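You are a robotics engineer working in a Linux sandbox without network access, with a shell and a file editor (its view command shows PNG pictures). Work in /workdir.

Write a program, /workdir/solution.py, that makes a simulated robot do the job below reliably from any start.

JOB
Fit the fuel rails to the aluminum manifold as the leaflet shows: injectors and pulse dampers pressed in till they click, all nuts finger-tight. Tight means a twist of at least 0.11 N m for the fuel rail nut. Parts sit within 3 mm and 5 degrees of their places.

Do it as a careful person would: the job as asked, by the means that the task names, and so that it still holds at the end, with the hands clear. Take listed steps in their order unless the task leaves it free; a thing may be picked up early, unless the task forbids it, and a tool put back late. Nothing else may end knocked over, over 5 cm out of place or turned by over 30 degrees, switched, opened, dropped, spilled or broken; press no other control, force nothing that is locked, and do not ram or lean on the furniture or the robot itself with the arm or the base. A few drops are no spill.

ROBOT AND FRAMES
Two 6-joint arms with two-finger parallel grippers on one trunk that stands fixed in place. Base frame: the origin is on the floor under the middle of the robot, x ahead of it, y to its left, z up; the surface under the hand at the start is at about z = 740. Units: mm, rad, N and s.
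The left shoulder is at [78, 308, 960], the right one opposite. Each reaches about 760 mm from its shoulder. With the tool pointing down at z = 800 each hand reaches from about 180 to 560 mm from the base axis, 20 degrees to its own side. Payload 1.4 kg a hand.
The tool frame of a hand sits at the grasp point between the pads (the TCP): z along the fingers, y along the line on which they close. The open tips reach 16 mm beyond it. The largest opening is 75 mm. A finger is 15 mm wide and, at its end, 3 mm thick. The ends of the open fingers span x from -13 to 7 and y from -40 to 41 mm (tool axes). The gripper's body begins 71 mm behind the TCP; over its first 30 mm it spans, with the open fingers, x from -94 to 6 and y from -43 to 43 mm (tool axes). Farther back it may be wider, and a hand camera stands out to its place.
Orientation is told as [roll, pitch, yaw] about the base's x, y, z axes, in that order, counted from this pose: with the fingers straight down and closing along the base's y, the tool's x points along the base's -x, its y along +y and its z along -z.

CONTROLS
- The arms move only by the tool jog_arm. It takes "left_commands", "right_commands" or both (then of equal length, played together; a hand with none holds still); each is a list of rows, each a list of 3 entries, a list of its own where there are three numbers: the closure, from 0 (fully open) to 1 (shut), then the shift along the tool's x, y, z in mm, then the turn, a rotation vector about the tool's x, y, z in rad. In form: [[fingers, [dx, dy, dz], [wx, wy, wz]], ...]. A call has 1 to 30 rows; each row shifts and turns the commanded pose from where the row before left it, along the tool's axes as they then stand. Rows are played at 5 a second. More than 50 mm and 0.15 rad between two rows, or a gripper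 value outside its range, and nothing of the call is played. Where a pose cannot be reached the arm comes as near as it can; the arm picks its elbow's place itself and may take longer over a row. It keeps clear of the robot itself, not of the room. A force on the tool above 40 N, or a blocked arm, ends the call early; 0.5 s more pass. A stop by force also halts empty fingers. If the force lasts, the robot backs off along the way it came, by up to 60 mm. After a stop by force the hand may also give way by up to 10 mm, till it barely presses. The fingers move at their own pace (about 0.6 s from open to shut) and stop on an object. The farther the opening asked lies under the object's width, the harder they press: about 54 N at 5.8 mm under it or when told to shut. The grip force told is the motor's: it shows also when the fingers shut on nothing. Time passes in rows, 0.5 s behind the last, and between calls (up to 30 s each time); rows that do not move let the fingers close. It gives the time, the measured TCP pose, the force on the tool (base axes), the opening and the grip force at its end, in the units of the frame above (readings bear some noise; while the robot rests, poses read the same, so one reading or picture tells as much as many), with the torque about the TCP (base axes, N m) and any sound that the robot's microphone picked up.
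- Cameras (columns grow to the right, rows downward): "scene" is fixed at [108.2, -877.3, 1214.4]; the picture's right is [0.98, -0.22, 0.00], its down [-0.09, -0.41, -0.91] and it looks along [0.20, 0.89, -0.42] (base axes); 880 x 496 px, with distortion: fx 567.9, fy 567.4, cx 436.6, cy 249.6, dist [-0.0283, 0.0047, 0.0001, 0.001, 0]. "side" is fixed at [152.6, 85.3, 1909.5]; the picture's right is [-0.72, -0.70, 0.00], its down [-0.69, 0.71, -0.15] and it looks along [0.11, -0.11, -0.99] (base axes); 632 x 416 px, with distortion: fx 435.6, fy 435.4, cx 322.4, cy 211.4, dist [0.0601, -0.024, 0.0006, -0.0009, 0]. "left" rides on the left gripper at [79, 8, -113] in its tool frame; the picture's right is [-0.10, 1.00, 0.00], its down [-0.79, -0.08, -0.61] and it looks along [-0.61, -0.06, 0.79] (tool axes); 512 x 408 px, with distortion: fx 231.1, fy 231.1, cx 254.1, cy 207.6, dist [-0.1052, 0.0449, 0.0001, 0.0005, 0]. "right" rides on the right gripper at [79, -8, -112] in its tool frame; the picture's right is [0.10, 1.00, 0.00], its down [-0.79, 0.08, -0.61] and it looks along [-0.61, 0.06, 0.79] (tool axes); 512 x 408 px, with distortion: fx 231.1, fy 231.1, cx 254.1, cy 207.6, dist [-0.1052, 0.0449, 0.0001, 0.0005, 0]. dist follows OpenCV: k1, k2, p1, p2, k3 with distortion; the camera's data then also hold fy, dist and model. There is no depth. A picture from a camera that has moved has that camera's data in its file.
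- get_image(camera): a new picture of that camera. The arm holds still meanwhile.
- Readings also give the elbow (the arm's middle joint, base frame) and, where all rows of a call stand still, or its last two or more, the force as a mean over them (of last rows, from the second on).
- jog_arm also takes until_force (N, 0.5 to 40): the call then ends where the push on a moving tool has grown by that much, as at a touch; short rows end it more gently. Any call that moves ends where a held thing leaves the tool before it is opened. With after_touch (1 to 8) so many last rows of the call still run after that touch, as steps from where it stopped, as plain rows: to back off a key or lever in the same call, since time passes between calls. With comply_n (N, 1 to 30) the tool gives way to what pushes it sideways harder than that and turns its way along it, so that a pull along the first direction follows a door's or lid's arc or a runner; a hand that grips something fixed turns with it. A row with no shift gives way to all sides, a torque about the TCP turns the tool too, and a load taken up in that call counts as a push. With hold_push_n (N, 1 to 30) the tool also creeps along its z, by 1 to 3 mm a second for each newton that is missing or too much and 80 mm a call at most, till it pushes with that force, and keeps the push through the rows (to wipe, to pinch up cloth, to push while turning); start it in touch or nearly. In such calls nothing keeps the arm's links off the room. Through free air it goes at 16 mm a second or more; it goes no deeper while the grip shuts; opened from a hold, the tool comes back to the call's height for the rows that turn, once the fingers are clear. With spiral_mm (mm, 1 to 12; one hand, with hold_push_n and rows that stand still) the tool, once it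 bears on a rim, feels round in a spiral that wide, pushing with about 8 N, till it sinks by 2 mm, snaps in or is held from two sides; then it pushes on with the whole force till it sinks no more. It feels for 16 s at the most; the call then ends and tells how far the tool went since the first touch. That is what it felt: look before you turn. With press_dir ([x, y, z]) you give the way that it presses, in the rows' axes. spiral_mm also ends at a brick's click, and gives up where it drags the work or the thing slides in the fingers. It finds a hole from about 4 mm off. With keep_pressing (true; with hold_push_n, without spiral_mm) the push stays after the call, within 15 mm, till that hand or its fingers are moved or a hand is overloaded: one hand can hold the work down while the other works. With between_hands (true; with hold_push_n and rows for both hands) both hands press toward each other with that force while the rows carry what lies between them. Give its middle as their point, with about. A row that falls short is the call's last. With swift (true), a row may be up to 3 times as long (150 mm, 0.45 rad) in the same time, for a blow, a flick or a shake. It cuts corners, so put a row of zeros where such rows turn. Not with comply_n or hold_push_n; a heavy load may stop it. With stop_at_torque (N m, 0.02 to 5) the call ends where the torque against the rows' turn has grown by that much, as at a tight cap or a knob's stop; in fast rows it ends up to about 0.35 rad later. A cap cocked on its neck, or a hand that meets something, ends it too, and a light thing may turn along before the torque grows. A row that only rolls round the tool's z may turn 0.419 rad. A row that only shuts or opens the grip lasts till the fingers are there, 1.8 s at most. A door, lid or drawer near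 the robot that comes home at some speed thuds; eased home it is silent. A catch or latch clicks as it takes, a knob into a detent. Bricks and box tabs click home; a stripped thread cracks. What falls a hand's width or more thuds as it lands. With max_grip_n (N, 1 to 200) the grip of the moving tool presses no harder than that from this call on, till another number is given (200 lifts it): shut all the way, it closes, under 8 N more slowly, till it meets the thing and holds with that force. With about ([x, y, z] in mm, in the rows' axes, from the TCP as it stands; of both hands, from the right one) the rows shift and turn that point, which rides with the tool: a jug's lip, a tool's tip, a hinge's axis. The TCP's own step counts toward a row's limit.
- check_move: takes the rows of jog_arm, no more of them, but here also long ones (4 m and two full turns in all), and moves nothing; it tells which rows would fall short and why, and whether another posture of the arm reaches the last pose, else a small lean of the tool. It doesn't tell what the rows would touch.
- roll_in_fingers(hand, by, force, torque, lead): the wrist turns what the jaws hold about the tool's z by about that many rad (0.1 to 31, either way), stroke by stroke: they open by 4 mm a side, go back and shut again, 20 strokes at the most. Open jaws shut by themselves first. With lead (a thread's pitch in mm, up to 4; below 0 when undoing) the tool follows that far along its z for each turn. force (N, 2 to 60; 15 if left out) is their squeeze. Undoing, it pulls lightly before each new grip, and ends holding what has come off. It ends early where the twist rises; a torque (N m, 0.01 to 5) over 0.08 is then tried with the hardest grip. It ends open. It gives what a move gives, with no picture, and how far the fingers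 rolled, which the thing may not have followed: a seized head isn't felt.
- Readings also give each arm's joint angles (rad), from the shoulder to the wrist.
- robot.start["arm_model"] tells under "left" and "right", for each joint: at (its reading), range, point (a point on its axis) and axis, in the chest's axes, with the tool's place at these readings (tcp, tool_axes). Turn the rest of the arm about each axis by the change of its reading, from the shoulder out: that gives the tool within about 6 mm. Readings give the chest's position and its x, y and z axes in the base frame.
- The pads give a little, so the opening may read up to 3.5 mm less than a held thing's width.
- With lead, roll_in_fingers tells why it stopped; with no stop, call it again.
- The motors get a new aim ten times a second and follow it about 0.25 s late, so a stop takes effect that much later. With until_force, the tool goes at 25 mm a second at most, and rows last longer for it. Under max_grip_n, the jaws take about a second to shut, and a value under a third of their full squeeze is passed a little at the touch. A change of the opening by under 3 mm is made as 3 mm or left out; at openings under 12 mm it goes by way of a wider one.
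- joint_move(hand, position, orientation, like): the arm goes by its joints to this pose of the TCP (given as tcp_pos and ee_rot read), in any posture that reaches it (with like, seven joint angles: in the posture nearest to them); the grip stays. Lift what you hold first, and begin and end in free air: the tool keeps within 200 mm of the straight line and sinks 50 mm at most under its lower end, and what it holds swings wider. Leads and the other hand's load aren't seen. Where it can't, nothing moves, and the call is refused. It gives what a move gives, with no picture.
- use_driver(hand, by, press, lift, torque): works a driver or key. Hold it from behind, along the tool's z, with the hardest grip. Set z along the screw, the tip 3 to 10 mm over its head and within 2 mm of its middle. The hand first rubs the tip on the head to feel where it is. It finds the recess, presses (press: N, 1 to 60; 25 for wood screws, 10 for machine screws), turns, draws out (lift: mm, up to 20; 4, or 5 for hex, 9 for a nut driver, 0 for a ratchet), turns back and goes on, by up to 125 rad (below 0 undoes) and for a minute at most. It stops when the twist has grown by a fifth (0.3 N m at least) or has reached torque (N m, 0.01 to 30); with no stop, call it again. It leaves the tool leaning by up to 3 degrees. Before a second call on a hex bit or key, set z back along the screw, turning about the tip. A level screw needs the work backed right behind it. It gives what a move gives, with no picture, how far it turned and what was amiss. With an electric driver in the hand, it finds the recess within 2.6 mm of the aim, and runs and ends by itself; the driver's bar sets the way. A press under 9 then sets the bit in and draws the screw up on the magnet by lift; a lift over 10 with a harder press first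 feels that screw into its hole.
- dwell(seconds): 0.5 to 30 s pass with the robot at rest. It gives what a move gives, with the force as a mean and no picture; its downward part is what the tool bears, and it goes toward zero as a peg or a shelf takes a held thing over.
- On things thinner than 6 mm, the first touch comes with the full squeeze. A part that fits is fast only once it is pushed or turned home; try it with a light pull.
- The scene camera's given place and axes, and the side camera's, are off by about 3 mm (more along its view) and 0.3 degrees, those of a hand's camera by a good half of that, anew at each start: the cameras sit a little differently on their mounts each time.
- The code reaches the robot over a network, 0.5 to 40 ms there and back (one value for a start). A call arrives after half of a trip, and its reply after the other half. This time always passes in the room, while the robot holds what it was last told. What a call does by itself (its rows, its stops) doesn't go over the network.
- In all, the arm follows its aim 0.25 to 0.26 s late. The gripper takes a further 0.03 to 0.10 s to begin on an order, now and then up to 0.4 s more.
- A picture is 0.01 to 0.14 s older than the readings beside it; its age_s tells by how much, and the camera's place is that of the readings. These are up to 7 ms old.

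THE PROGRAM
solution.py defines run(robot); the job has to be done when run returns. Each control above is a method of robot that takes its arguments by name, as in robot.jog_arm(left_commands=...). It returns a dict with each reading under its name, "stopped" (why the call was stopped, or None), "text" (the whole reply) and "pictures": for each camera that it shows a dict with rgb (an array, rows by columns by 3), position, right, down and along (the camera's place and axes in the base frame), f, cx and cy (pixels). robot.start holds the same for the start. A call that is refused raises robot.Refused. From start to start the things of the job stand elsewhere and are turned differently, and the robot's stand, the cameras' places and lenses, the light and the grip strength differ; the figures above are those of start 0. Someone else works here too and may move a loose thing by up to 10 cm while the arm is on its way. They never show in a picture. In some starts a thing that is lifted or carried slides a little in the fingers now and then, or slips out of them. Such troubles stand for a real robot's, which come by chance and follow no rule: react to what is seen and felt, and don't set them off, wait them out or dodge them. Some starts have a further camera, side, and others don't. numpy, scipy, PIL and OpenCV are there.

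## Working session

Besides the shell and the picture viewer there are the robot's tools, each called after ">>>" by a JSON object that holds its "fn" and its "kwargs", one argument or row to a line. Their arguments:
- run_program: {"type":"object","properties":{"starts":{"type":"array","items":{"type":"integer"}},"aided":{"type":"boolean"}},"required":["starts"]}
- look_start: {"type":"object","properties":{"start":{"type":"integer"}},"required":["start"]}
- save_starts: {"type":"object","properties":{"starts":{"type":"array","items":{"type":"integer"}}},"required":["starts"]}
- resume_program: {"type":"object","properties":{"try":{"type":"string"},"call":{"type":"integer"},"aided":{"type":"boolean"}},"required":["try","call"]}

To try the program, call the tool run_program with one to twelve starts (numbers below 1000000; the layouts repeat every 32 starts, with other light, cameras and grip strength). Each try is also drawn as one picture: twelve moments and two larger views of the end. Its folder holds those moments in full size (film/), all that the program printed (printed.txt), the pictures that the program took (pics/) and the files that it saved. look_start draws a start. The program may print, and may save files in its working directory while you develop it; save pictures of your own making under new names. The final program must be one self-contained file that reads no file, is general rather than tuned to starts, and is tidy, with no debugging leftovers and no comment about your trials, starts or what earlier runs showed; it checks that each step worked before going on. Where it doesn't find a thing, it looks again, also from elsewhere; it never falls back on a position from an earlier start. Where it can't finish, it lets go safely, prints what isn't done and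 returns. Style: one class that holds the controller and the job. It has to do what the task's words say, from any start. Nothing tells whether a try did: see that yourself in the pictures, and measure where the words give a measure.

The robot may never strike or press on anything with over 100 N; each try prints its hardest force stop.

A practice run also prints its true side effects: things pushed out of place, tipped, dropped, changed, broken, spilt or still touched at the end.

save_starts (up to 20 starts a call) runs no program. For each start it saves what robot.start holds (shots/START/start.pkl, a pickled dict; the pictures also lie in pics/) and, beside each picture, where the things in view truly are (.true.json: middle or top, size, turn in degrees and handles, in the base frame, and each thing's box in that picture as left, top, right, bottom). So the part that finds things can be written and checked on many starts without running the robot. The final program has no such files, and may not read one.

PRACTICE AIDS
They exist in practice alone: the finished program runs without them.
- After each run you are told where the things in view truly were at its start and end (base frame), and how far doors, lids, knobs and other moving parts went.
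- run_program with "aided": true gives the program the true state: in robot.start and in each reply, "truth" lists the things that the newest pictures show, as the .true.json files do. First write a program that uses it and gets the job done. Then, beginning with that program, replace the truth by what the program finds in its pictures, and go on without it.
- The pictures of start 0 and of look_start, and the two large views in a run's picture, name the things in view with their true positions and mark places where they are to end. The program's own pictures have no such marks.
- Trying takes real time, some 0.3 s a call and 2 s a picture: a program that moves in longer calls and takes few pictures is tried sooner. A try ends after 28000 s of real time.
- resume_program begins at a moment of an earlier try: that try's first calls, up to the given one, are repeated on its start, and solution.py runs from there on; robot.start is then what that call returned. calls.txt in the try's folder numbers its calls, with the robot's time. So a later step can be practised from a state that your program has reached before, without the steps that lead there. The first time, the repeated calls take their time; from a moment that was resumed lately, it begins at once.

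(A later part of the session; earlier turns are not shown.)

```bash
cd /workdir; ls; cat src/a_geometry.py
```

```text
__pycache__
ba0.py
build.py
cal1.py
cal2.py
cal3.py
cal4.py
cal7.pkl
cal7b.pkl
core.py
dev.py
kin0.py
lib.py
man0.py
man1.py
man2.py
man32.pkl
manP.pkl
man_poses.pkl
pics
runs
shots
solution.py
src
start0
t1.py
tab.py
truth.pkl
v
vw.py
"""Fits the fuel rails to the manifold in the order of the leaflet."""
import itertools
from types import SimpleNamespace as Record

import cv2
import numpy as np
from scipy.spatial import ConvexHull
from scipy.spatial.transform import Rotation

# ---------------------------------------------------------------------------
# Rigid motions: poses are 4 x 4 matrices, in mm and rad
# ---------------------------------------------------------------------------

X, Y, Z = np.eye(3)


def unit(v):
    v = np.asarray(v, float)
    return v / np.maximum(np.linalg.norm(v, axis=-1, keepdims=True), 1e-12)


def pose(axes=np.eye(3), at=(0, 0, 0)):
    T = np.eye(4)
    T[:3, :3], T[:3, 3] = axes, at
    return T


def shift(*at):
    return pose(at=at if len(at) == 3 else at[0])


def turn(vector, about=(0, 0, 0)):
    """The rotation by a rotation vector about a point."""
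    R = cv2.Rodrigues(np.asarray(vector, float))[0]
    return pose(R, about - R @ about)


def turn_of(T):
    return Rotation.from_matrix(T[:3, :3]).as_rotvec()


def inverse(T):
    return pose(T[:3, :3].T, -T[:3, :3].T @ T[:3, 3])


def apply(T, points):
    return np.asarray(points, float) @ T[:3, :3].T + T[:3, 3]


def nudged(T, step):
    """T shifted by step[:3] and turned about its origin by step[3:], in outer axes."""
    return shift(step[:3]) @ turn(step[3:], T[:3, 3]) @ T


def difference(A, B):
    """The step that nudges B onto A."""
    return np.r_[A[:3, 3] - B[:3, 3], turn_of(A @ inverse(B))]


def angle_between(a, b):
    return np.arccos(np.clip(unit(a) @ unit(b), -1, 1))


def swing(a, b, about=(0, 0, 0)):
    """The shortest rotation that takes direction a to direction b."""
    axis = np.cross(a, b)
    if np.linalg.norm(axis) < 1e-9:
        axis = np.cross(a, X if abs(unit(a)[0]) < 0.9 else Y)
    return turn(unit(axis) * angle_between(a, b), about)


def wrap(angle):
    return (angle + np.pi) % (2 * np.pi) - np.pi


def heading(v):
    return np.arctan2(v[1], v[0])


# ---------------------------------------------------------------------------
# Bodies: unions of painted convex solids, used for seeing and for keeping clear
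# ---------------------------------------------------------------------------

PAINTS = {
    "wood": (160, 122, 82), "alloy": (120, 120, 124), "hole": (28, 26, 26),
    "black": (42, 40, 42), "teal": (35, 125, 125), "steel": (160, 152, 150),
    "red": (150, 30, 30), "brass": (150, 110, 28), "seal": (110, 45, 30),
    "robot": (48, 46, 46), "paper": (190, 180, 175),
}
PAINT = {name: index for index, name in enumerate(PAINTS)}


def solid(paint, points):
    """The convex hull of points, with its planes and the edges between them."""
    hull = ConvexHull(np.asarray(points, float))
    _, first, face = np.unique(hull.equations.round(4) + 0.0, axis=0, return_index=True, return_inverse=True)
    edges = {}
    for i, (corners, others) in enumerate(zip(hull.simplices, hull.neighbors)):
        for k, j in enumerate(others):
            if i < j and face[i] != face[j]:
                edges[tuple(np.delete(corners, k))] = hull.equations[[i, j], :3]
    corners = hull.points[hull.vertices]
    middle = (corners.min(0) + corners.max(0)) / 2
    return Record(paint=PAINT[paint], corners=corners, planes=hull.equations[first], middle=middle,
                  radius=np.linalg.norm(corners - middle, axis=1).max(),
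                  edges=hull.points[list(edges)], normals=np.array(list(edges.values())))


def lathe(paint, profile, place=np.eye(4), sides=24):
    """A round solid from a convex profile of (height, radius) pairs."""
    a = 2 * np.pi * np.arange(sides) / sides
    return solid(paint, apply(place, np.vstack([np.c_[r * np.cos(a), r * np.sin(a), np.full(sides, z)]
                                                for z, r in profile])))


def rod(paint, radius, low, high, place=np.eye(4), sides=24):
    return lathe(paint, [(low, radius), (high, radius)], place, sides)


def slab(paint, half_x, half_y, low, high, corner=0.0, place=np.eye(4)):
    """A box whose upright edges are rounded."""
    arc = [(np.cos(a), np.sin(a)) for a in np.linspace(0, np.pi / 2, 5 if corner else 1)]
    return solid(paint, apply(place, [(sx * (half_x - corner + corner * c), sy * (half_y - corner + corner * s), z)
                                      for sx in (-1, 1) for sy in (-1, 1) for c, s in arc for z in (low, high)]))


def body(solids, spacing=2.0):
    """Solids joined, with points spread along their edges."""
    points, tangents, normals, owners, lengths = [], [], [], [], []
    for index, s in enumerate(solids):
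        for (a, b), pair in zip(s.edges, s.normals):
            length = np.linalg.norm(b - a)
            count = max(int(length / spacing + 0.7), int(length > 0.6))
            for k in range(count):
                points.append(a + (b - a) * (k + 0.5) / count)
                tangents.append((b - a) / length)
                normals.append(pair)
                owners.append(index)
                lengths.append(length / count)
    corners = np.vstack([s.corners for s in solids])
    middle = (corners.min(0) + corners.max(0)) / 2
    return Record(solids=solids, points=np.array(points), tangents=np.array(tangents), normals=np.array(normals),
                  owners=np.array(owners), paints=np.array([solids[i].paint for i in owners]), lengths=np.array(lengths),
                  middles=np.array([s.middle for s in solids]), radii=np.array([s.radius for s in solids]),
                  corners=corners, middle=middle, radius=np.linalg.norm(corners - middle, axis=1).max())


def cast(origin, directions, scene):
    """Distance, paint and scene index of what each ray meets first; the bare bench is index -1."""
    depth = np.full(len(directions), np.inf)
    paint = np.full(len(directions), PAINT["wood"])
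    owner = np.full(len(directions), -1)
    for index, (shape, T) in enumerate(scene):
        eye = apply(inverse(T), origin)
        rays = directions @ T[:3, :3]
        to_body = shape.middle - eye
        near = np.flatnonzero(to_body @ to_body - np.maximum(rays @ to_body, 0) ** 2 < shape.radius ** 2)
        if not len(near):
            continue
        to_solids = shape.middles - eye
        crossing = (to_solids ** 2).sum(1) - np.maximum(rays[near] @ to_solids.T, 0) ** 2 < shape.radii ** 2
        for k in np.flatnonzero(crossing.any(0)):
            s, rows = shape.solids[k], near[crossing[:, k]]
            slope = rays[rows] @ s.planes[:, :3].T + 1e-12
            reach = -(s.planes[:, :3] @ eye + s.planes[:, 3]) / slope
            enter = np.where(slope < 0, reach, -np.inf).max(1)
            leave = np.where(slope > 0, reach, np.inf).min(1)
            hit = (enter < leave) & (enter > 0) & (enter < depth[rows])
            depth[rows[hit]], paint[rows[hit]], owner[rows[hit]] = enter[hit], s.paint, index
    return depth, paint, owner


def clearance(points, scene, horizon=40.0):
    """A lower bound of each point's distance from the scene, capped at the horizon."""
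    gap = np.full(len(points), horizon)
    for shape, T in scene:
        near = np.flatnonzero(((points - apply(T, shape.middle)) ** 2).sum(1) < (shape.radius + horizon) ** 2)
        if not len(near):
            continue
        local = apply(inverse(T), points[near])
        apart = (local ** 2).sum(1)[:, None] - 2 * local @ shape.middles.T + (shape.middles ** 2).sum(1)
        close = apart < (shape.radii + horizon) ** 2
        for k in np.flatnonzero(close.any(0)):
            planes, rows = shape.solids[k].planes, close[:, k]
            distance = (local[rows] @ planes[:, :3].T + planes[:, 3]).max(1)
            gap[near[rows]] = np.minimum(gap[near[rows]], distance)
    return gap
```

```bash
cd /workdir; cat src/c_vision.py; cat lib.py
```

```text
# ---------------------------------------------------------------------------
# Seeing: bodies are fitted to pictures by their painted outlines
# ---------------------------------------------------------------------------

TINTS = np.log(np.array(list(PAINTS.values())) + 10.0)
GREY = np.full((3, 3), 1 / 3)
TINT_METRIC = GREY / 0.55 ** 2 + (np.eye(3) - GREY) / 0.13 ** 2


def view_of(picture):
    """A picture with its camera; the pose's axes are right, down and along."""
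    u, _, v = np.linalg.svd(np.array([picture["right"], picture["down"], picture["along"]], float).T)
    return Record(image=cv2.GaussianBlur(picture["rgb"].astype(np.float32), (0, 0), 0.6),
                  pose=pose(u @ v, picture["position"]), dist=np.array(picture.get("dist", np.zeros(5)), float),
                  focal=np.array([picture["f"], picture.get("fy", picture["f"])]),
                  centre=np.array([picture["cx"], picture["cy"]]), size=np.array(picture["rgb"].shape[1::-1]),
                  own=[])


def project(view, points):
    """Pixels of points; those behind or far beside the camera land far outside the picture."""
    local = apply(inverse(view.pose), points)
    x, y = np.moveaxis(local[..., :2] / np.maximum(local[..., 2:], 1e-3), -1, 0)
    r = np.minimum(x * x + y * y, 3.0)
    k1, k2, p1, p2, k3 = view.dist
    gain = 1 + r * (k1 + r * (k2 + r * k3))
    xy = np.where(r < 3.0, x * y, 0)
    warped = np.stack([x * gain + 2 * p1 * xy + p2 * (r + 2 * np.minimum(x * x, 3)),
                       y * gain + 2 * p2 * xy + p1 * (r + 2 * np.minimum(y * y, 3))], -1)
    return np.clip(warped * view.focal + view.centre, -2e4, 2e4)


def rays_of(view, pixels):
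    K = np.array([[view.focal[0], 0, view.centre[0]], [0, view.focal[1], view.centre[1]], [0, 0, 1]])
    flat = cv2.undistortPointsIter(np.asarray(pixels, float).reshape(-1, 1, 2), K, view.dist, None, None,
                                   (cv2.TERM_CRITERIA_COUNT, 12, 0)).reshape(-1, 2)
    return unit(np.c_[flat, np.ones(len(flat))] @ view.pose[:3, :3].T)


def on_level(view, pixels, height):
    """Where the pixels' rays cross a level plane."""
    rays = rays_of(view, pixels)
    return view.pose[:3, 3] + rays * (height - view.pose[2, 3]) / np.minimum(rays[:, 2:], -1e-3)


def inside(view, pixels, border=2.0):
    return ((pixels > border) & (pixels < view.size - 1 - border)).all(-1)


def sample(image, pixels):
    pixels = pixels.astype(np.float32)
    return cv2.remap(image, pixels[..., 0], pixels[..., 1], cv2.INTER_LINEAR, borderMode=cv2.BORDER_REPLICATE)


def in_sight(view):
    """What rides with the camera, as part of a scene."""
    return [(shape, view.pose @ T) for shape, T in view.own]


def outline(view, shape, T, scene=(), most=700):
    """The visible points of a body where its paint meets another, with the colour step expected there."""
    eye = view.pose[:3, 3]
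    facing = np.einsum("nkj,nj->nk", shape.normals, apply(inverse(T), eye) - shape.points) > 0
    rows = np.flatnonzero(facing[:, 0] != facing[:, 1])
    rows = rows[inside(view, project(view, apply(T, shape.points[rows])))]
    rows = rows[np.linspace(0, len(rows) - 1, min(len(rows), 3 * most)).astype(int)]
    points = apply(T, shape.points[rows])
    distance = np.linalg.norm(points - eye, axis=1)
    outward = unit(np.cross(shape.tangents[rows] @ T[:3, :3].T, points - eye))
    outward *= np.sign((outward * (shape.normals[rows].sum(1) @ T[:3, :3].T)).sum(1))[:, None]
    step = outward * (0.9 * distance / view.focal[0])[:, None]
    depth, paint, owner = cast(eye, unit(np.vstack([points - step, points + step]) - eye),
                               [(shape, T), *scene, *in_sight(view)])
    n = len(rows)
    pixels = project(view, points)
    span = np.linalg.norm(project(view, points + 0.1 * shape.tangents[rows] @ T[:3, :3].T) - pixels, axis=1) * 10
    keep = ((owner[:n] == 0) & (paint[:n] == shape.paints[rows]) & (depth[:n] > distance - 7)
            & (depth[n:] > distance - 7) & (np.abs(TINTS[paint[n:]] - TINTS[paint[:n]]).max(1) > 0.25))
    keep = np.flatnonzero(keep)
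    keep = keep[np.linspace(0, len(keep) - 1, min(len(keep), most)).astype(int)]
    expected = TINTS[paint[n:][keep]] - TINTS[paint[:n][keep]]
    filters = expected @ TINT_METRIC
    filters /= (filters * expected).sum(1, keepdims=True)
    return Record(rows=rows[keep], points=shape.points[rows[keep]], outward=outward[keep] @ T[:3, :3],
                  filters=filters, weights=np.minimum(shape.lengths[rows] * span / 2.5, 1.0)[keep])


def find_edges(view, edge, T, reach):
    """For each outline point the nearest strong colour step across it: its offset in pixels and its strength."""
    points = apply(T, edge.points)
    pixels = project(view, points)
    normal = unit(project(view, points + 0.1 * edge.outward @ T[:3, :3].T) - pixels)
    pitch = 0.5 if reach <= 6 else 1.0
    along = np.arange(-reach - 1.5, reach + 1.51, pitch)
    profile = sample(view.image, pixels[:, None] + normal[:, None] * along[:, None]) + 10
    level = (profile / profile.mean(1, keepdims=True) * edge.filters[:, None]).sum(2)
    width = int(2 / pitch)
    rise = level[:, width:] - level[:, :-width]
    offsets = (along[width:] + along[:-width]) / 2
    left, mid, right = rise[:, :-2], rise[:, 1:-1], rise[:, 2:]
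    merit = np.where((mid >= left) & (mid > right), np.minimum(mid, 0.7), 0)
    merit = merit * np.exp(-0.5 * (offsets[1:-1] / (0.75 * reach)) ** 2)
    rows, best = np.arange(len(merit)), merit.argmax(1)
    a, b, c = left[rows, best], mid[rows, best], right[rows, best]
    offset = offsets[1:-1][best] + pitch * np.clip((c - a) / np.maximum(2 * (2 * b - a - c), 1e-6), -0.5, 0.5)
    strength = np.clip((b - 0.1) / 0.25, 0, 1) * (merit[rows, best] > 0)
    return Record(normal=normal, target=pixels + normal * offset[:, None], offset=offset, strength=strength)


def slopes(view, points, normal, centre):
    """How far the points move along their normals, in pixels, as the body is nudged about centre."""
    pixels = project(view, points)
    by_shift = np.stack([((project(view, points + 0.05 * e) - pixels) * normal).sum(1) for e in (X, Y, Z)], 1) * 20
    return np.c_[by_shift, np.cross(points - centre, by_shift)]


def stiffness(sigma_shift, sigma_turn, axes=np.eye(3)):
    """The information matrix of a pose known to these spreads along and about the given axes."""
    A = np.kron(np.eye(2), axes)
    return A @ np.diag(1 / np.r_[np.ones(3) * sigma_shift, np.ones(3) * sigma_turn] ** 2) @ A.T


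def fit(views, shape, T, prior, scene=(), reaches=(8, 5, 3, 2), mean=None, most=500):
    """Moves a body from T till its outline lies on the pictures' edges; prior ties it to mean.

    The score is the share of the visible outline that is found within about a pixel.
    """
    mean = T if mean is None else mean
    seen = np.zeros((6, 6))
    for reach in reaches:
        edges = [(view, outline(view, shape, T, scene, most)) for view in views]
        edges = [(view, edge, find_edges(view, edge, T, reach)) for view, edge in edges if len(edge.points) > 3]
        if not edges:
            return Record(pose=T, score=0.0, count=0.0, seen=seen, scores=[])
        for scale in (reach / 2, reach / 3, reach / 4):
            seen, pull, shares = np.zeros((6, 6)), np.zeros(6), []
            for view, edge, found in edges:
                points = apply(T, edge.points)
                miss = ((found.target - project(view, points)) * found.normal).sum(1)
                J = slopes(view, points, found.normal, T[:3, 3])
                weight = edge.weights * found.strength / (1 + (miss / scale) ** 2) ** 2 / (2 * scale) ** 2
                seen += J.T @ (J * weight[:, None])
                pull += J.T @ (weight * miss)
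                shares.append((edge.weights @ (found.strength * np.exp(-0.5 * (miss / 0.9) ** 2)), edge.weights.sum()))
            T = nudged(T, np.linalg.solve(seen + prior, pull - prior @ difference(T, mean)))
    matched, count = np.sum(shares, axis=0)
    return Record(pose=T, score=matched / count, count=count, seen=seen, scores=[m / c for m, c in shares])

import numpy as np, pickle, time, os, sys, cv2
from scipy.spatial.transform import Rotation as Rot
np.set_printoptions(precision=2,suppress=True,linewidth=170)
R0=np.diag([-1.,1,-1])
def rx(a): c,s=np.cos(a),np.sin(a); return np.array([[1,0,0],[0,c,-s],[0,s,c]])
def ry(a): c,s=np.cos(a),np.sin(a); return np.array([[c,0,s],[0,1,0],[-s,0,c]])
def rz(a): c,s=np.cos(a),np.sin(a); return np.array([[c,-s,0],[s,c,0],[0,0,1]])
def rv(v): return cv2.Rodrigues(np.asarray(v,float))[0]
def logr(R): return Rot.from_matrix(R).as_rotvec()
def unit(v): v=np.asarray(v,float); return v/np.linalg.norm(v)
def mk(R,p): T=np.eye(4);T[:3,:3]=R;T[:3,3]=p;return T
def inv(T): return mk(T[:3,:3].T,-T[:3,:3].T@T[:3,3])
def app(T,P): return np.asarray(P,float)@T[:3,:3].T+T[:3,3]
def tr(x,y,z): return mk(np.eye(3),[x,y,z])
SIDE={'left':1,'right':-1}
LIM={'left':np.array([[-3.019,2.583],[-1.536,2.059],[-1.536,1.483],[-3.107,-.035],[-1.536,1.536],[-2.059,2.059]]),
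     'right':np.array([[-2.583,3.019],[-1.536,2.059],[-1.536,1.483],[-3.107,-.035],[-1.536,1.536],[-2.059,2.059]])}
def canon(h,q):
    s=SIDE[h];return np.array([-s*q[0],q[1],q[3]-np.pi/2,q[4]-np.pi/2,s*(q[5]-np.pi/2),s*q[6]])
def uncanon(h,a):
    s=SIDE[h];return [-s*a[0],a[1],0,a[2]+np.pi/2,a[3]+np.pi/2,s*a[4]+np.pi/2,s*a[5]]
def chain(h,a):
    R=rz(a[0]);p0=np.array([60.,300*SIDE[h],960]);p1=p0+R@[20,0,0];y=R[:,1]
    R=R@ry(a[1]);p2=p1+R@[0,0,264]
    R=R@ry(a[2]);p3=p2+R@[245,0,60]
    R=R@ry(a[3]);p4=p3+R@[0,0,-74];x=R[:,0]
    R=R@rx(a[4]);z=R[:,2];R=R@rz(a[5])
    return mk(R@R0,p4+R@[-44,0,-166.3]),np.array([p0,p1,p2,p3,p4,p4]),np.array([[0,0,1],y,y,y,x,z])
def fk(h,a): return chain(h,a)[0]
def jac(h,a):
    T,P,A=chain(h,a);return np.vstack([np.cross(A,T[:3,3]-P).T,A.T])
L2=np.hypot(245,60);B2=np.arctan2(60,245)
def ik(h,T,margin=0.0):
    R=T[:3,:3]@R0;w=T[:3,3]-R@[-44,0,-166.3]-[60,300*SIDE[h],960]
    a1=np.arctan2(w[1],w[0]);M=rz(-a1)@R
    a5=-np.arcsin(np.clip(M[1,2],-1,1));ph=np.arctan2(M[0,2],M[2,2]);a6=np.arctan2(M[1,0],M[1,1])
    r=np.hypot(w[0],w[1])-20+74*np.sin(ph);z=w[2]+74*np.cos(ph)
    d=np.hypot(r,z);c=(264**2+d*d-L2*L2)/(2*264*d)
    if abs(c)>1: return None
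    a2=np.arctan2(r,z)-np.arccos(c)
    a23=-np.arctan2(z-264*np.cos(a2),r-264*np.sin(a2))+B2
    a=np.array([a1,a2,a23-a2,ph-a23,a5,a6])
    if np.any(a<LIM[h][:,0]+margin) or np.any(a>LIM[h][:,1]-margin): return None
    return a
def pose(r,h): return mk(Rot.from_euler('xyz',r[h+'_ee_rot']).as_matrix()@R0,r[h+'_tcp_pos'])
def campose(p): return mk(np.array([p['right'],p['down'],p['along']]).T,p['position'])
def ortho(T):
    u,_,v=np.linalg.svd(T[:3,:3]);return mk(u@v,T[:3,3])
def Kof(p): return np.array([[p['f'],0,p['cx']],[0,p.get('fy',p['f']),p['cy']],[0,0,1.]])
def tool(p,yaw=0,pitch=0,roll=0):
    "pitch>0: fingers lean forward"
    return mk(rz(yaw)@ry(-pitch)@rz(roll)@R0,p)
class Bot:
    def __init__(s,robot):
        s.robot=robot;s.r=robot.start
        s.cmd={h:pose(s.r,h) for h in SIDE};s.grip={h:0. for h in SIDE};s.log=[];s.truth=s.r.get('truth')
        s.mount={h:ortho(inv(pose(s.r,h))@campose(s.r['pictures'][h])) for h in SIDE if h in s.r.get('pictures',{})}
    def T(s,h): return pose(s.r,h)
    def q(s,h): return canon(h,s.r[h+'_joint angles'])
    def play(s,h,Ts,grip=None,**kw):
        if grip is not None: s.grip[h]=grip
        for i in range(0,len(Ts),30):
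            rows=[];c=s.cmd[h]
            for T in Ts[i:i+30]:
                D=inv(c)@T;rows.append([s.grip[h],D[:3,3].tolist(),logr(D[:3,:3]).tolist()]);c=T
            s.r=s.robot.jog_arm(**{h+'_commands':rows},**kw);s.cmd[h]=c
            if s.r['stopped']:
                print('STOP',s.r['stopped']);s.cmd[h]=s.T(h);break
        return s.r
    def line(s,h,T,step=35,rot=0.12,grip=None,tail=0,**kw):
        A=s.cmd[h];d=T[:3,3]-A[:3,3];w=logr(A[:3,:3].T@T[:3,:3])
        n=int(max(np.linalg.norm(d)/step,np.linalg.norm(w)/rot))+1
        return s.play(h,[mk(A[:3,:3]@rv(w*k/n),A[:3,3]+d*k/n) for k in range(1,n+1)]+[T]*tail,grip,**kw)
    def joints(s,h,T,grip=None,tail=0):
        a0=ik(h,s.cmd[h],-.05);a1=ik(h,T)
        if a1 is None: print('no ik',T[:3,3]);return None
        n=1
        while True:
            Ts=[fk(h,a0+(a1-a0)*k/n) for k in range(n+1)]
            if all(np.linalg.norm(A[:3,3]-B[:3,3])<42 and np.linalg.norm(logr(A[:3,:3].T@B[:3,:3]))<.135 for A,B in zip(Ts,Ts[1:])):break
            n+=1
        return s.play(h,Ts[1:]+[T]*tail,grip)
    def shot(s,cam,tag=''):
        r=s.robot.get_image(camera=cam);p=r['pictures'][cam]
        s.log.append(dict(cam=cam,tag=tag,pic={k:v for k,v in p.items()},r={k:v for k,v in s.r.items() if k not in('pictures','truth')},cmd={h:s.cmd[h].copy() for h in SIDE},truth=r.get('truth')))
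        if r.get('truth'): s.truth=r['truth']
        return p
    def save(s,n='log.pkl'): pickle.dump(s.log,open(n,'wb'))
class Cam:
    def __init__(s,p,T=None):
        s.K=Kof(p);s.d=np.array(p['dist'],float);s.T=ortho(campose(p)) if T is None else T;s.rgb=p['rgb']
    def proj(s,P):
        X=app(inv(s.T),P);x=X[...,0]/X[...,2];y=X[...,1]/X[...,2];r=x*x+y*y;k1,k2,p1,p2,k3=s.d;g=1+r*(k1+r*(k2+r*k3))
        return np.stack([(x*g+2*p1*x*y+p2*(r+2*x*x))*s.K[0,0]+s.K[0,2],(y*g+p1*(r+2*y*y)+2*p2*x*y)*s.K[1,1]+s.K[1,2]],-1)
    def ray(s,uv):
        uv=np.asarray(uv,float);n=cv2.undistortPointsIter(uv.reshape(-1,1,2),s.K,s.d,None,None,(3,30,1e-8)).reshape(-1,2)
        d=np.c_[n,np.ones(len(n))]@s.T[:3,:3].T;d/=np.linalg.norm(d,axis=1)[:,None];return d.reshape(uv.shape[:-1]+(3,))
    def atz(s,uv,z):
        d=s.ray(uv);return s.T[:3,3]+d*((z-s.T[2,3])/d[...,2:3])
def triang(cs,uvs):
    A=np.zeros((3,3));b=np.zeros(3)
    for c,u in zip(cs,uvs):
        d=c.ray(u);M=np.eye(3)-np.outer(d,d);A+=M;b+=M@c.T[:3,3]
    return np.linalg.solve(A,b)
```

```bash
cd /workdir; cat dev.py; cat vw.py; cat man0.py; cat man2.py; cat build.py; cat tab.py
```

```text
import subprocess,pickle,sys,time
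exec(open('/workdir/build.py').read())
from core import *
from vw import *
np.set_printoptions(precision=2,suppress=True,linewidth=170)
def draw(view,items,scene=(),f=2,box=None,col=(255,255,0),raw=None):
    x0,y0,x1,y1=box or (0,0,*view.size)
    im=zoom(np.clip(view.image if raw is None else raw,0,255).astype(np.uint8),x0,y0,x1,y1,f).copy()
    for k,(shape,T) in enumerate(items):
        e=outline(view,shape,T,[*scene,*[it for j,it in enumerate(items) if j!=k]],3000)
        for u in (project(view,apply(T,e.points))-[x0,y0]+.5)*f-.5:
            cv2.circle(im,(int(u[0]*16),int(u[1]*16)),8,col,-1,cv2.LINE_AA,4)
    return im
def around(view,P,r):
    u=project(view,P);x=int(np.clip(u[0]-r,0,view.size[0]-2*r));y=int(np.clip(u[1]-r,0,view.size[1]-2*r));return (x,y,x+2*r,y+2*r)
def calibrate(make,P,free,groups,iters=5,reaches=(4,3,2,2,2),sig=2.0,verbose=True):
    """groups: list of Record(views,pose,prior,scene); refines shape parameters and each group's pose."""
    P=dict(P);P00=dict(P)
    for g in groups: g.mean=getattr(g,'mean',g.pose)
    for it in range(iters):
        reach=reaches[min(it,len(reaches)-1)];B=make(P);alt=[make({**P,k:P[k]+.05}).solids for k in free];n=len(free)
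        H=np.eye(n)/sig**2;b=-np.array([P[k]-P00[k] for k in free])/sig**2;sc=[]
        for g in groups:
            r=fit(g.views,B,g.pose,g.prior,getattr(g,'scene',()),reaches=(reach,reach),mean=g.mean,most=1200);g.pose=r.pose;g.score=r.score;sc.append(r.score)
            A=np.zeros((6+n,6+n));c=np.zeros(6+n);A[:6,:6]=g.prior;c[:6]=-g.prior@difference(g.pose,g.mean)
            for v in g.views:
                e=outline(v,B,g.pose,getattr(g,'scene',()),1200)
                if len(e.rows)<4: continue
                f=find_edges(v,e,g.pose,reach);J=slopes(v,apply(g.pose,e.points),f.normal,g.pose[:3,3]);own=B.owners[e.rows]
                gain=(J[:,:3]*(e.outward@g.pose[:3,:3].T)).sum(1);Js=np.zeros((len(own),n))
                for s in set(own):
                    m=own==s;h0=(e.outward[m]@B.solids[s].corners.T).max(1)
                    for k in range(n): Js[m,k]=((e.outward[m]@alt[k][s].corners.T).max(1)-h0)/.05*gain[m]
                J=np.c_[J,Js];w=e.weights*f.strength/(1+(f.offset/(reach/3))**2)**2
                A+=J.T@(J*w[:,None]);c+=J.T@(w*f.offset)
            K=A[6:,:6]@np.linalg.inv(A[:6,:6]);H+=A[6:,6:]-K@A[:6,6:];b+=c[6:]-K@c[:6]
        d=np.linalg.solve(H,b)*1.3
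        for k,x in zip(free,d): P[k]+=x
        if verbose: print('score',round(np.mean(sc),3),'step',round(np.abs(d).max(),2))
    sd=np.sqrt(np.diag(np.linalg.inv(H)))
    print(' '.join(f'{k}={P[k]:.2f}({s:.2f})' for k,s in zip(free,sd)))
    return P
import pickle,cv2,numpy as np,sys
def load(run): return pickle.load(open(f'/workdir/runs/{run}/log.pkl','rb'))
def mont(ims,cols,name,labels=None):
    h=max(i.shape[0] for i in ims);w=max(i.shape[1] for i in ims)
    rows=(len(ims)+cols-1)//cols;M=np.zeros((rows*h,cols*w,3),np.uint8)
    for k,i in enumerate(ims):
        y,x=k//cols*h,k%cols*w
        M[y:y+i.shape[0],x:x+i.shape[1]]=i if i.ndim==3 else i[...,None]
        if labels is not None: cv2.putText(M,str(labels[k]),(x+4,y+16),0,.55,(255,255,0),2)
    cv2.imwrite(f'/workdir/v/{name}.png',M[...,::-1])
def zoom(im,x0,y0,x1,y1,f): return cv2.resize(im[y0:y1,x0:x1],None,fx=f,fy=f,interpolation=cv2.INTER_CUBIC)
def grid(im,f=2,x0=0,y0=0,x1=512,y1=260,step=20):
    z=zoom(im,x0,y0,x1,y1,f).copy()
    for x in range((x0+step-1)//step*step,x1,step):
        for y in range((y0+step-1)//step*step,y1,step):
            cv2.circle(z,(int((x-x0+.5)*f),int((y-y0+.5)*f)),1,(255,255,0),-1)
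        if x%(2*step)==0: cv2.putText(z,str(x),(int((x-x0)*f)-10,10),0,.35,(255,255,0),1)
    for y in range((y0+step-1)//step*step,y1,step):
        if y%(2*step)==0: cv2.putText(z,str(y),(0,int((y-y0)*f)+4),0,.35,(255,255,0),1)
    return z
from dev import *
import lib
P0=dict(px=81.5,py=142,pt=8,pr=12,hx=64,hy=127,hr=4.2,fx=41,fy=120.5,fz=54,fr=12,ox=19.5,oa=14.5,ob=27,orr=8,bx=64,bz=27,bh=6.5,sx=88,pz=56,pr2=8.5,sr=3.5,sz=104,tr=4,fo=14,tl=12,so=44,oo=88)
def man(p,sp=3):
    p=Record(**p);S=[slab('alloy',p.px,p.py,0,p.pt,p.pr),slab('alloy',p.fx,p.fy,p.fz-7,p.fz,p.fr)]
    for a in (-1,1):
        for k in (-1,0,1):
            at=shift(a*p.ox,k*p.oo,0);S+=[slab('alloy',18,31,p.pt,p.fz-7,10,at),slab('hole',p.oa,p.ob,p.fz-.1,p.fz+.05,p.orr,at)]
            at=shift(a*p.bx,k*88,0);S+=[rod('alloy',12.5,p.pt,p.bz,at),rod('hole',p.bh,p.bz-.1,p.bz+.05,at)]
        for k in (-1,1):
            at=shift(a*p.sx,k*p.so,0)
            S+=[rod('alloy',p.fo,0,p.pt,at),lathe('alloy',[(p.pt,12),(p.pt+12,p.pr2)],at),rod('alloy',p.pr2,p.pt,p.pz,at),rod('black',p.sr,p.pz,p.sz-p.tl,at),lathe('black',[(p.sz-p.tl,p.tr),(p.sz-1.5,p.tr),(p.sz,p.tr-1.5)],at),
                rod('hole',p.hr,p.pt-.1,p.pt+.05,shift(a*p.hx,k*p.hy,0))]
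    return body(S,sp)
if __name__=='__main__':
    L=load('005_start0');M=man(P0);print(len(M.points))
    ims=[];out={}
    for i in range(21):
        v=view_of(L[i]['pic']);t=time.time();best=None
        for dz in (0,12):
          for dx,dy in ((0,0),(10,0),(-10,0),(0,12),(0,-12)):
            T=shift(404+dx,38+dy,745+dz)@turn(Z*.05)
            r=fit([v],M,T,stiffness(15,.06),reaches=(20,14,10,8,5,3,2),most=400)
            if best is None or r.score>best.score: best=r
        r=best;print(i,round(r.score,2),round(r.count),r.pose[:3,3],np.degrees(turn_of(r.pose)),round(time.time()-t,2))
        out[i]=r;ims.append(draw(v,[(M,r.pose)],f=1.5,box=(0,0,450,290)))
    pickle.dump(out,open('man_poses.pkl','wb'))
    mont([ims[i] for i in (0,2,4,7,9,12,13,14,20)],3,'a')
from man0 import *
P=pickle.load(open('manP.pkl','rb'))
# plate 8 thick, scaled
def scaled(P,k,pt=8):
    Q={a:b*k for a,b in P.items()};dz=pt-Q['pt']
    for a in ('pt','fz','bz','pz','sz'): Q[a]+=dz
    return Q
import man0
def man_s(k):
    M=man({**P,**{a:P[a]+8-P['pt'] for a in ('pt','fz','bz','pz','sz')}})
    return body([solid(list(PAINTS)[s.paint],s.corners*k) for s in M.solids],3)
M=man_s(1.028)
def cands(view,zf=795):
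    xs,ys=np.arange(150,850,4.),np.arange(-450,450,4.)
    g=np.stack([*np.meshgrid(xs,ys,indexing='ij'),np.full((len(xs),len(ys)),zf)],-1)
    im=np.log(sample(view.image,project(view,g))+10);lum=im.mean(2);warm=np.clip(im[...,0]-im[...,2],0,.4)
    out=[]
    for yaw in np.radians(np.arange(-90,90,6)):
        u=np.arange(-34,35)*4.;q=np.stack(np.meshgrid(u,u,indexing='ij'),-1)@turn(Z*yaw)[:2,:2];a,b=np.abs(q[...,0]),np.abs(q[...,1])
        top=(a<41)&(b<128);port=(np.abs(a-20)<14)&((b<27)|(np.abs(b-90.5)<27))
        t=((top&~port)/(top&~port).sum()-port/port.sum()).astype(np.float32);w=(top/top.sum()).astype(np.float32)
        F=lambda im,k:cv2.filter2D(im,-1,k)
        sd=np.sqrt(np.maximum(F(lum*lum,w)-F(lum,w)**2,0)+.01)
        s=F(lum,t)/sd/2-1.5*F(warm,w);i,j=np.unravel_index(s.argmax(),s.shape);out.append((s[i,j],xs[i],ys[j],yaw))
    return sorted(out)[::-1]
if __name__=='__main__':
  res={}
  for i in range(32):
    s=pickle.load(open(f'shots/{i}/start.pkl','rb'));line=f'{i} '
    for c in ('scene','side'):
        v=view_of(s['pictures'][c]);sc,x,y,yaw=cands(v)[0]
        r=fit([v],M,shift(x,y,740)@turn(Z*yaw),stiffness([20,20,30],[.005,.005,.1]),reaches=(4,3,2,2))
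        line+=f'| {c} {sc:.2f} {r.score:.2f} {r.pose[:3,3].round(1)} {np.degrees(turn_of(r.pose)[2]):.1f} ';res[i,c]=(r,v.pose[:3,3])
    print(line)
  pickle.dump(res,open('man32.pkl','wb'))
  k=[(r.pose[2,3]-740)/(e[2]-780) for r,e in res.values() if r.score>.55];print(np.median(k),np.std(k),len(k))
import glob,sys
src=''.join(open(f).read() for f in sorted(glob.glob('/workdir/src/*.py')))
open('/workdir/core.py','w').write(src)
import json,glob,pickle,numpy as np
T={}
for i in range(32):
    th={}
    for f in glob.glob(f'shots/{i}/pics/*.true.json'):
        for t in json.load(open(f))['things']:
            th[(t['name'],tuple(t['centre']))]=t
    T[i]=list(th.values())
pickle.dump(T,open('truth.pkl','wb'))
names=set(t['name'] for i in T for t in T[i]); print(names)
print(set(k for i in T for t in T[i] for k in t))
for i in T:
    print(i, end=' ')
    for n,s in [('fuel rail','R'),('fuel injector','I'),('rail spacer','S'),('fuel rail nut','N')]:
        print(s,' '.join(f"({t['centre'][0]:.0f},{t['centre'][1]:.0f},{t['centre'][2]-740:.0f}"+(f" y{t['yaw']:.0f}" if s in 'RI' else '')+(f" t{t['tilt']}" if t['tilt'] not in (0,92) else '')+")" for t in T[i] if t['name']==n),end=' ')
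    print()
```

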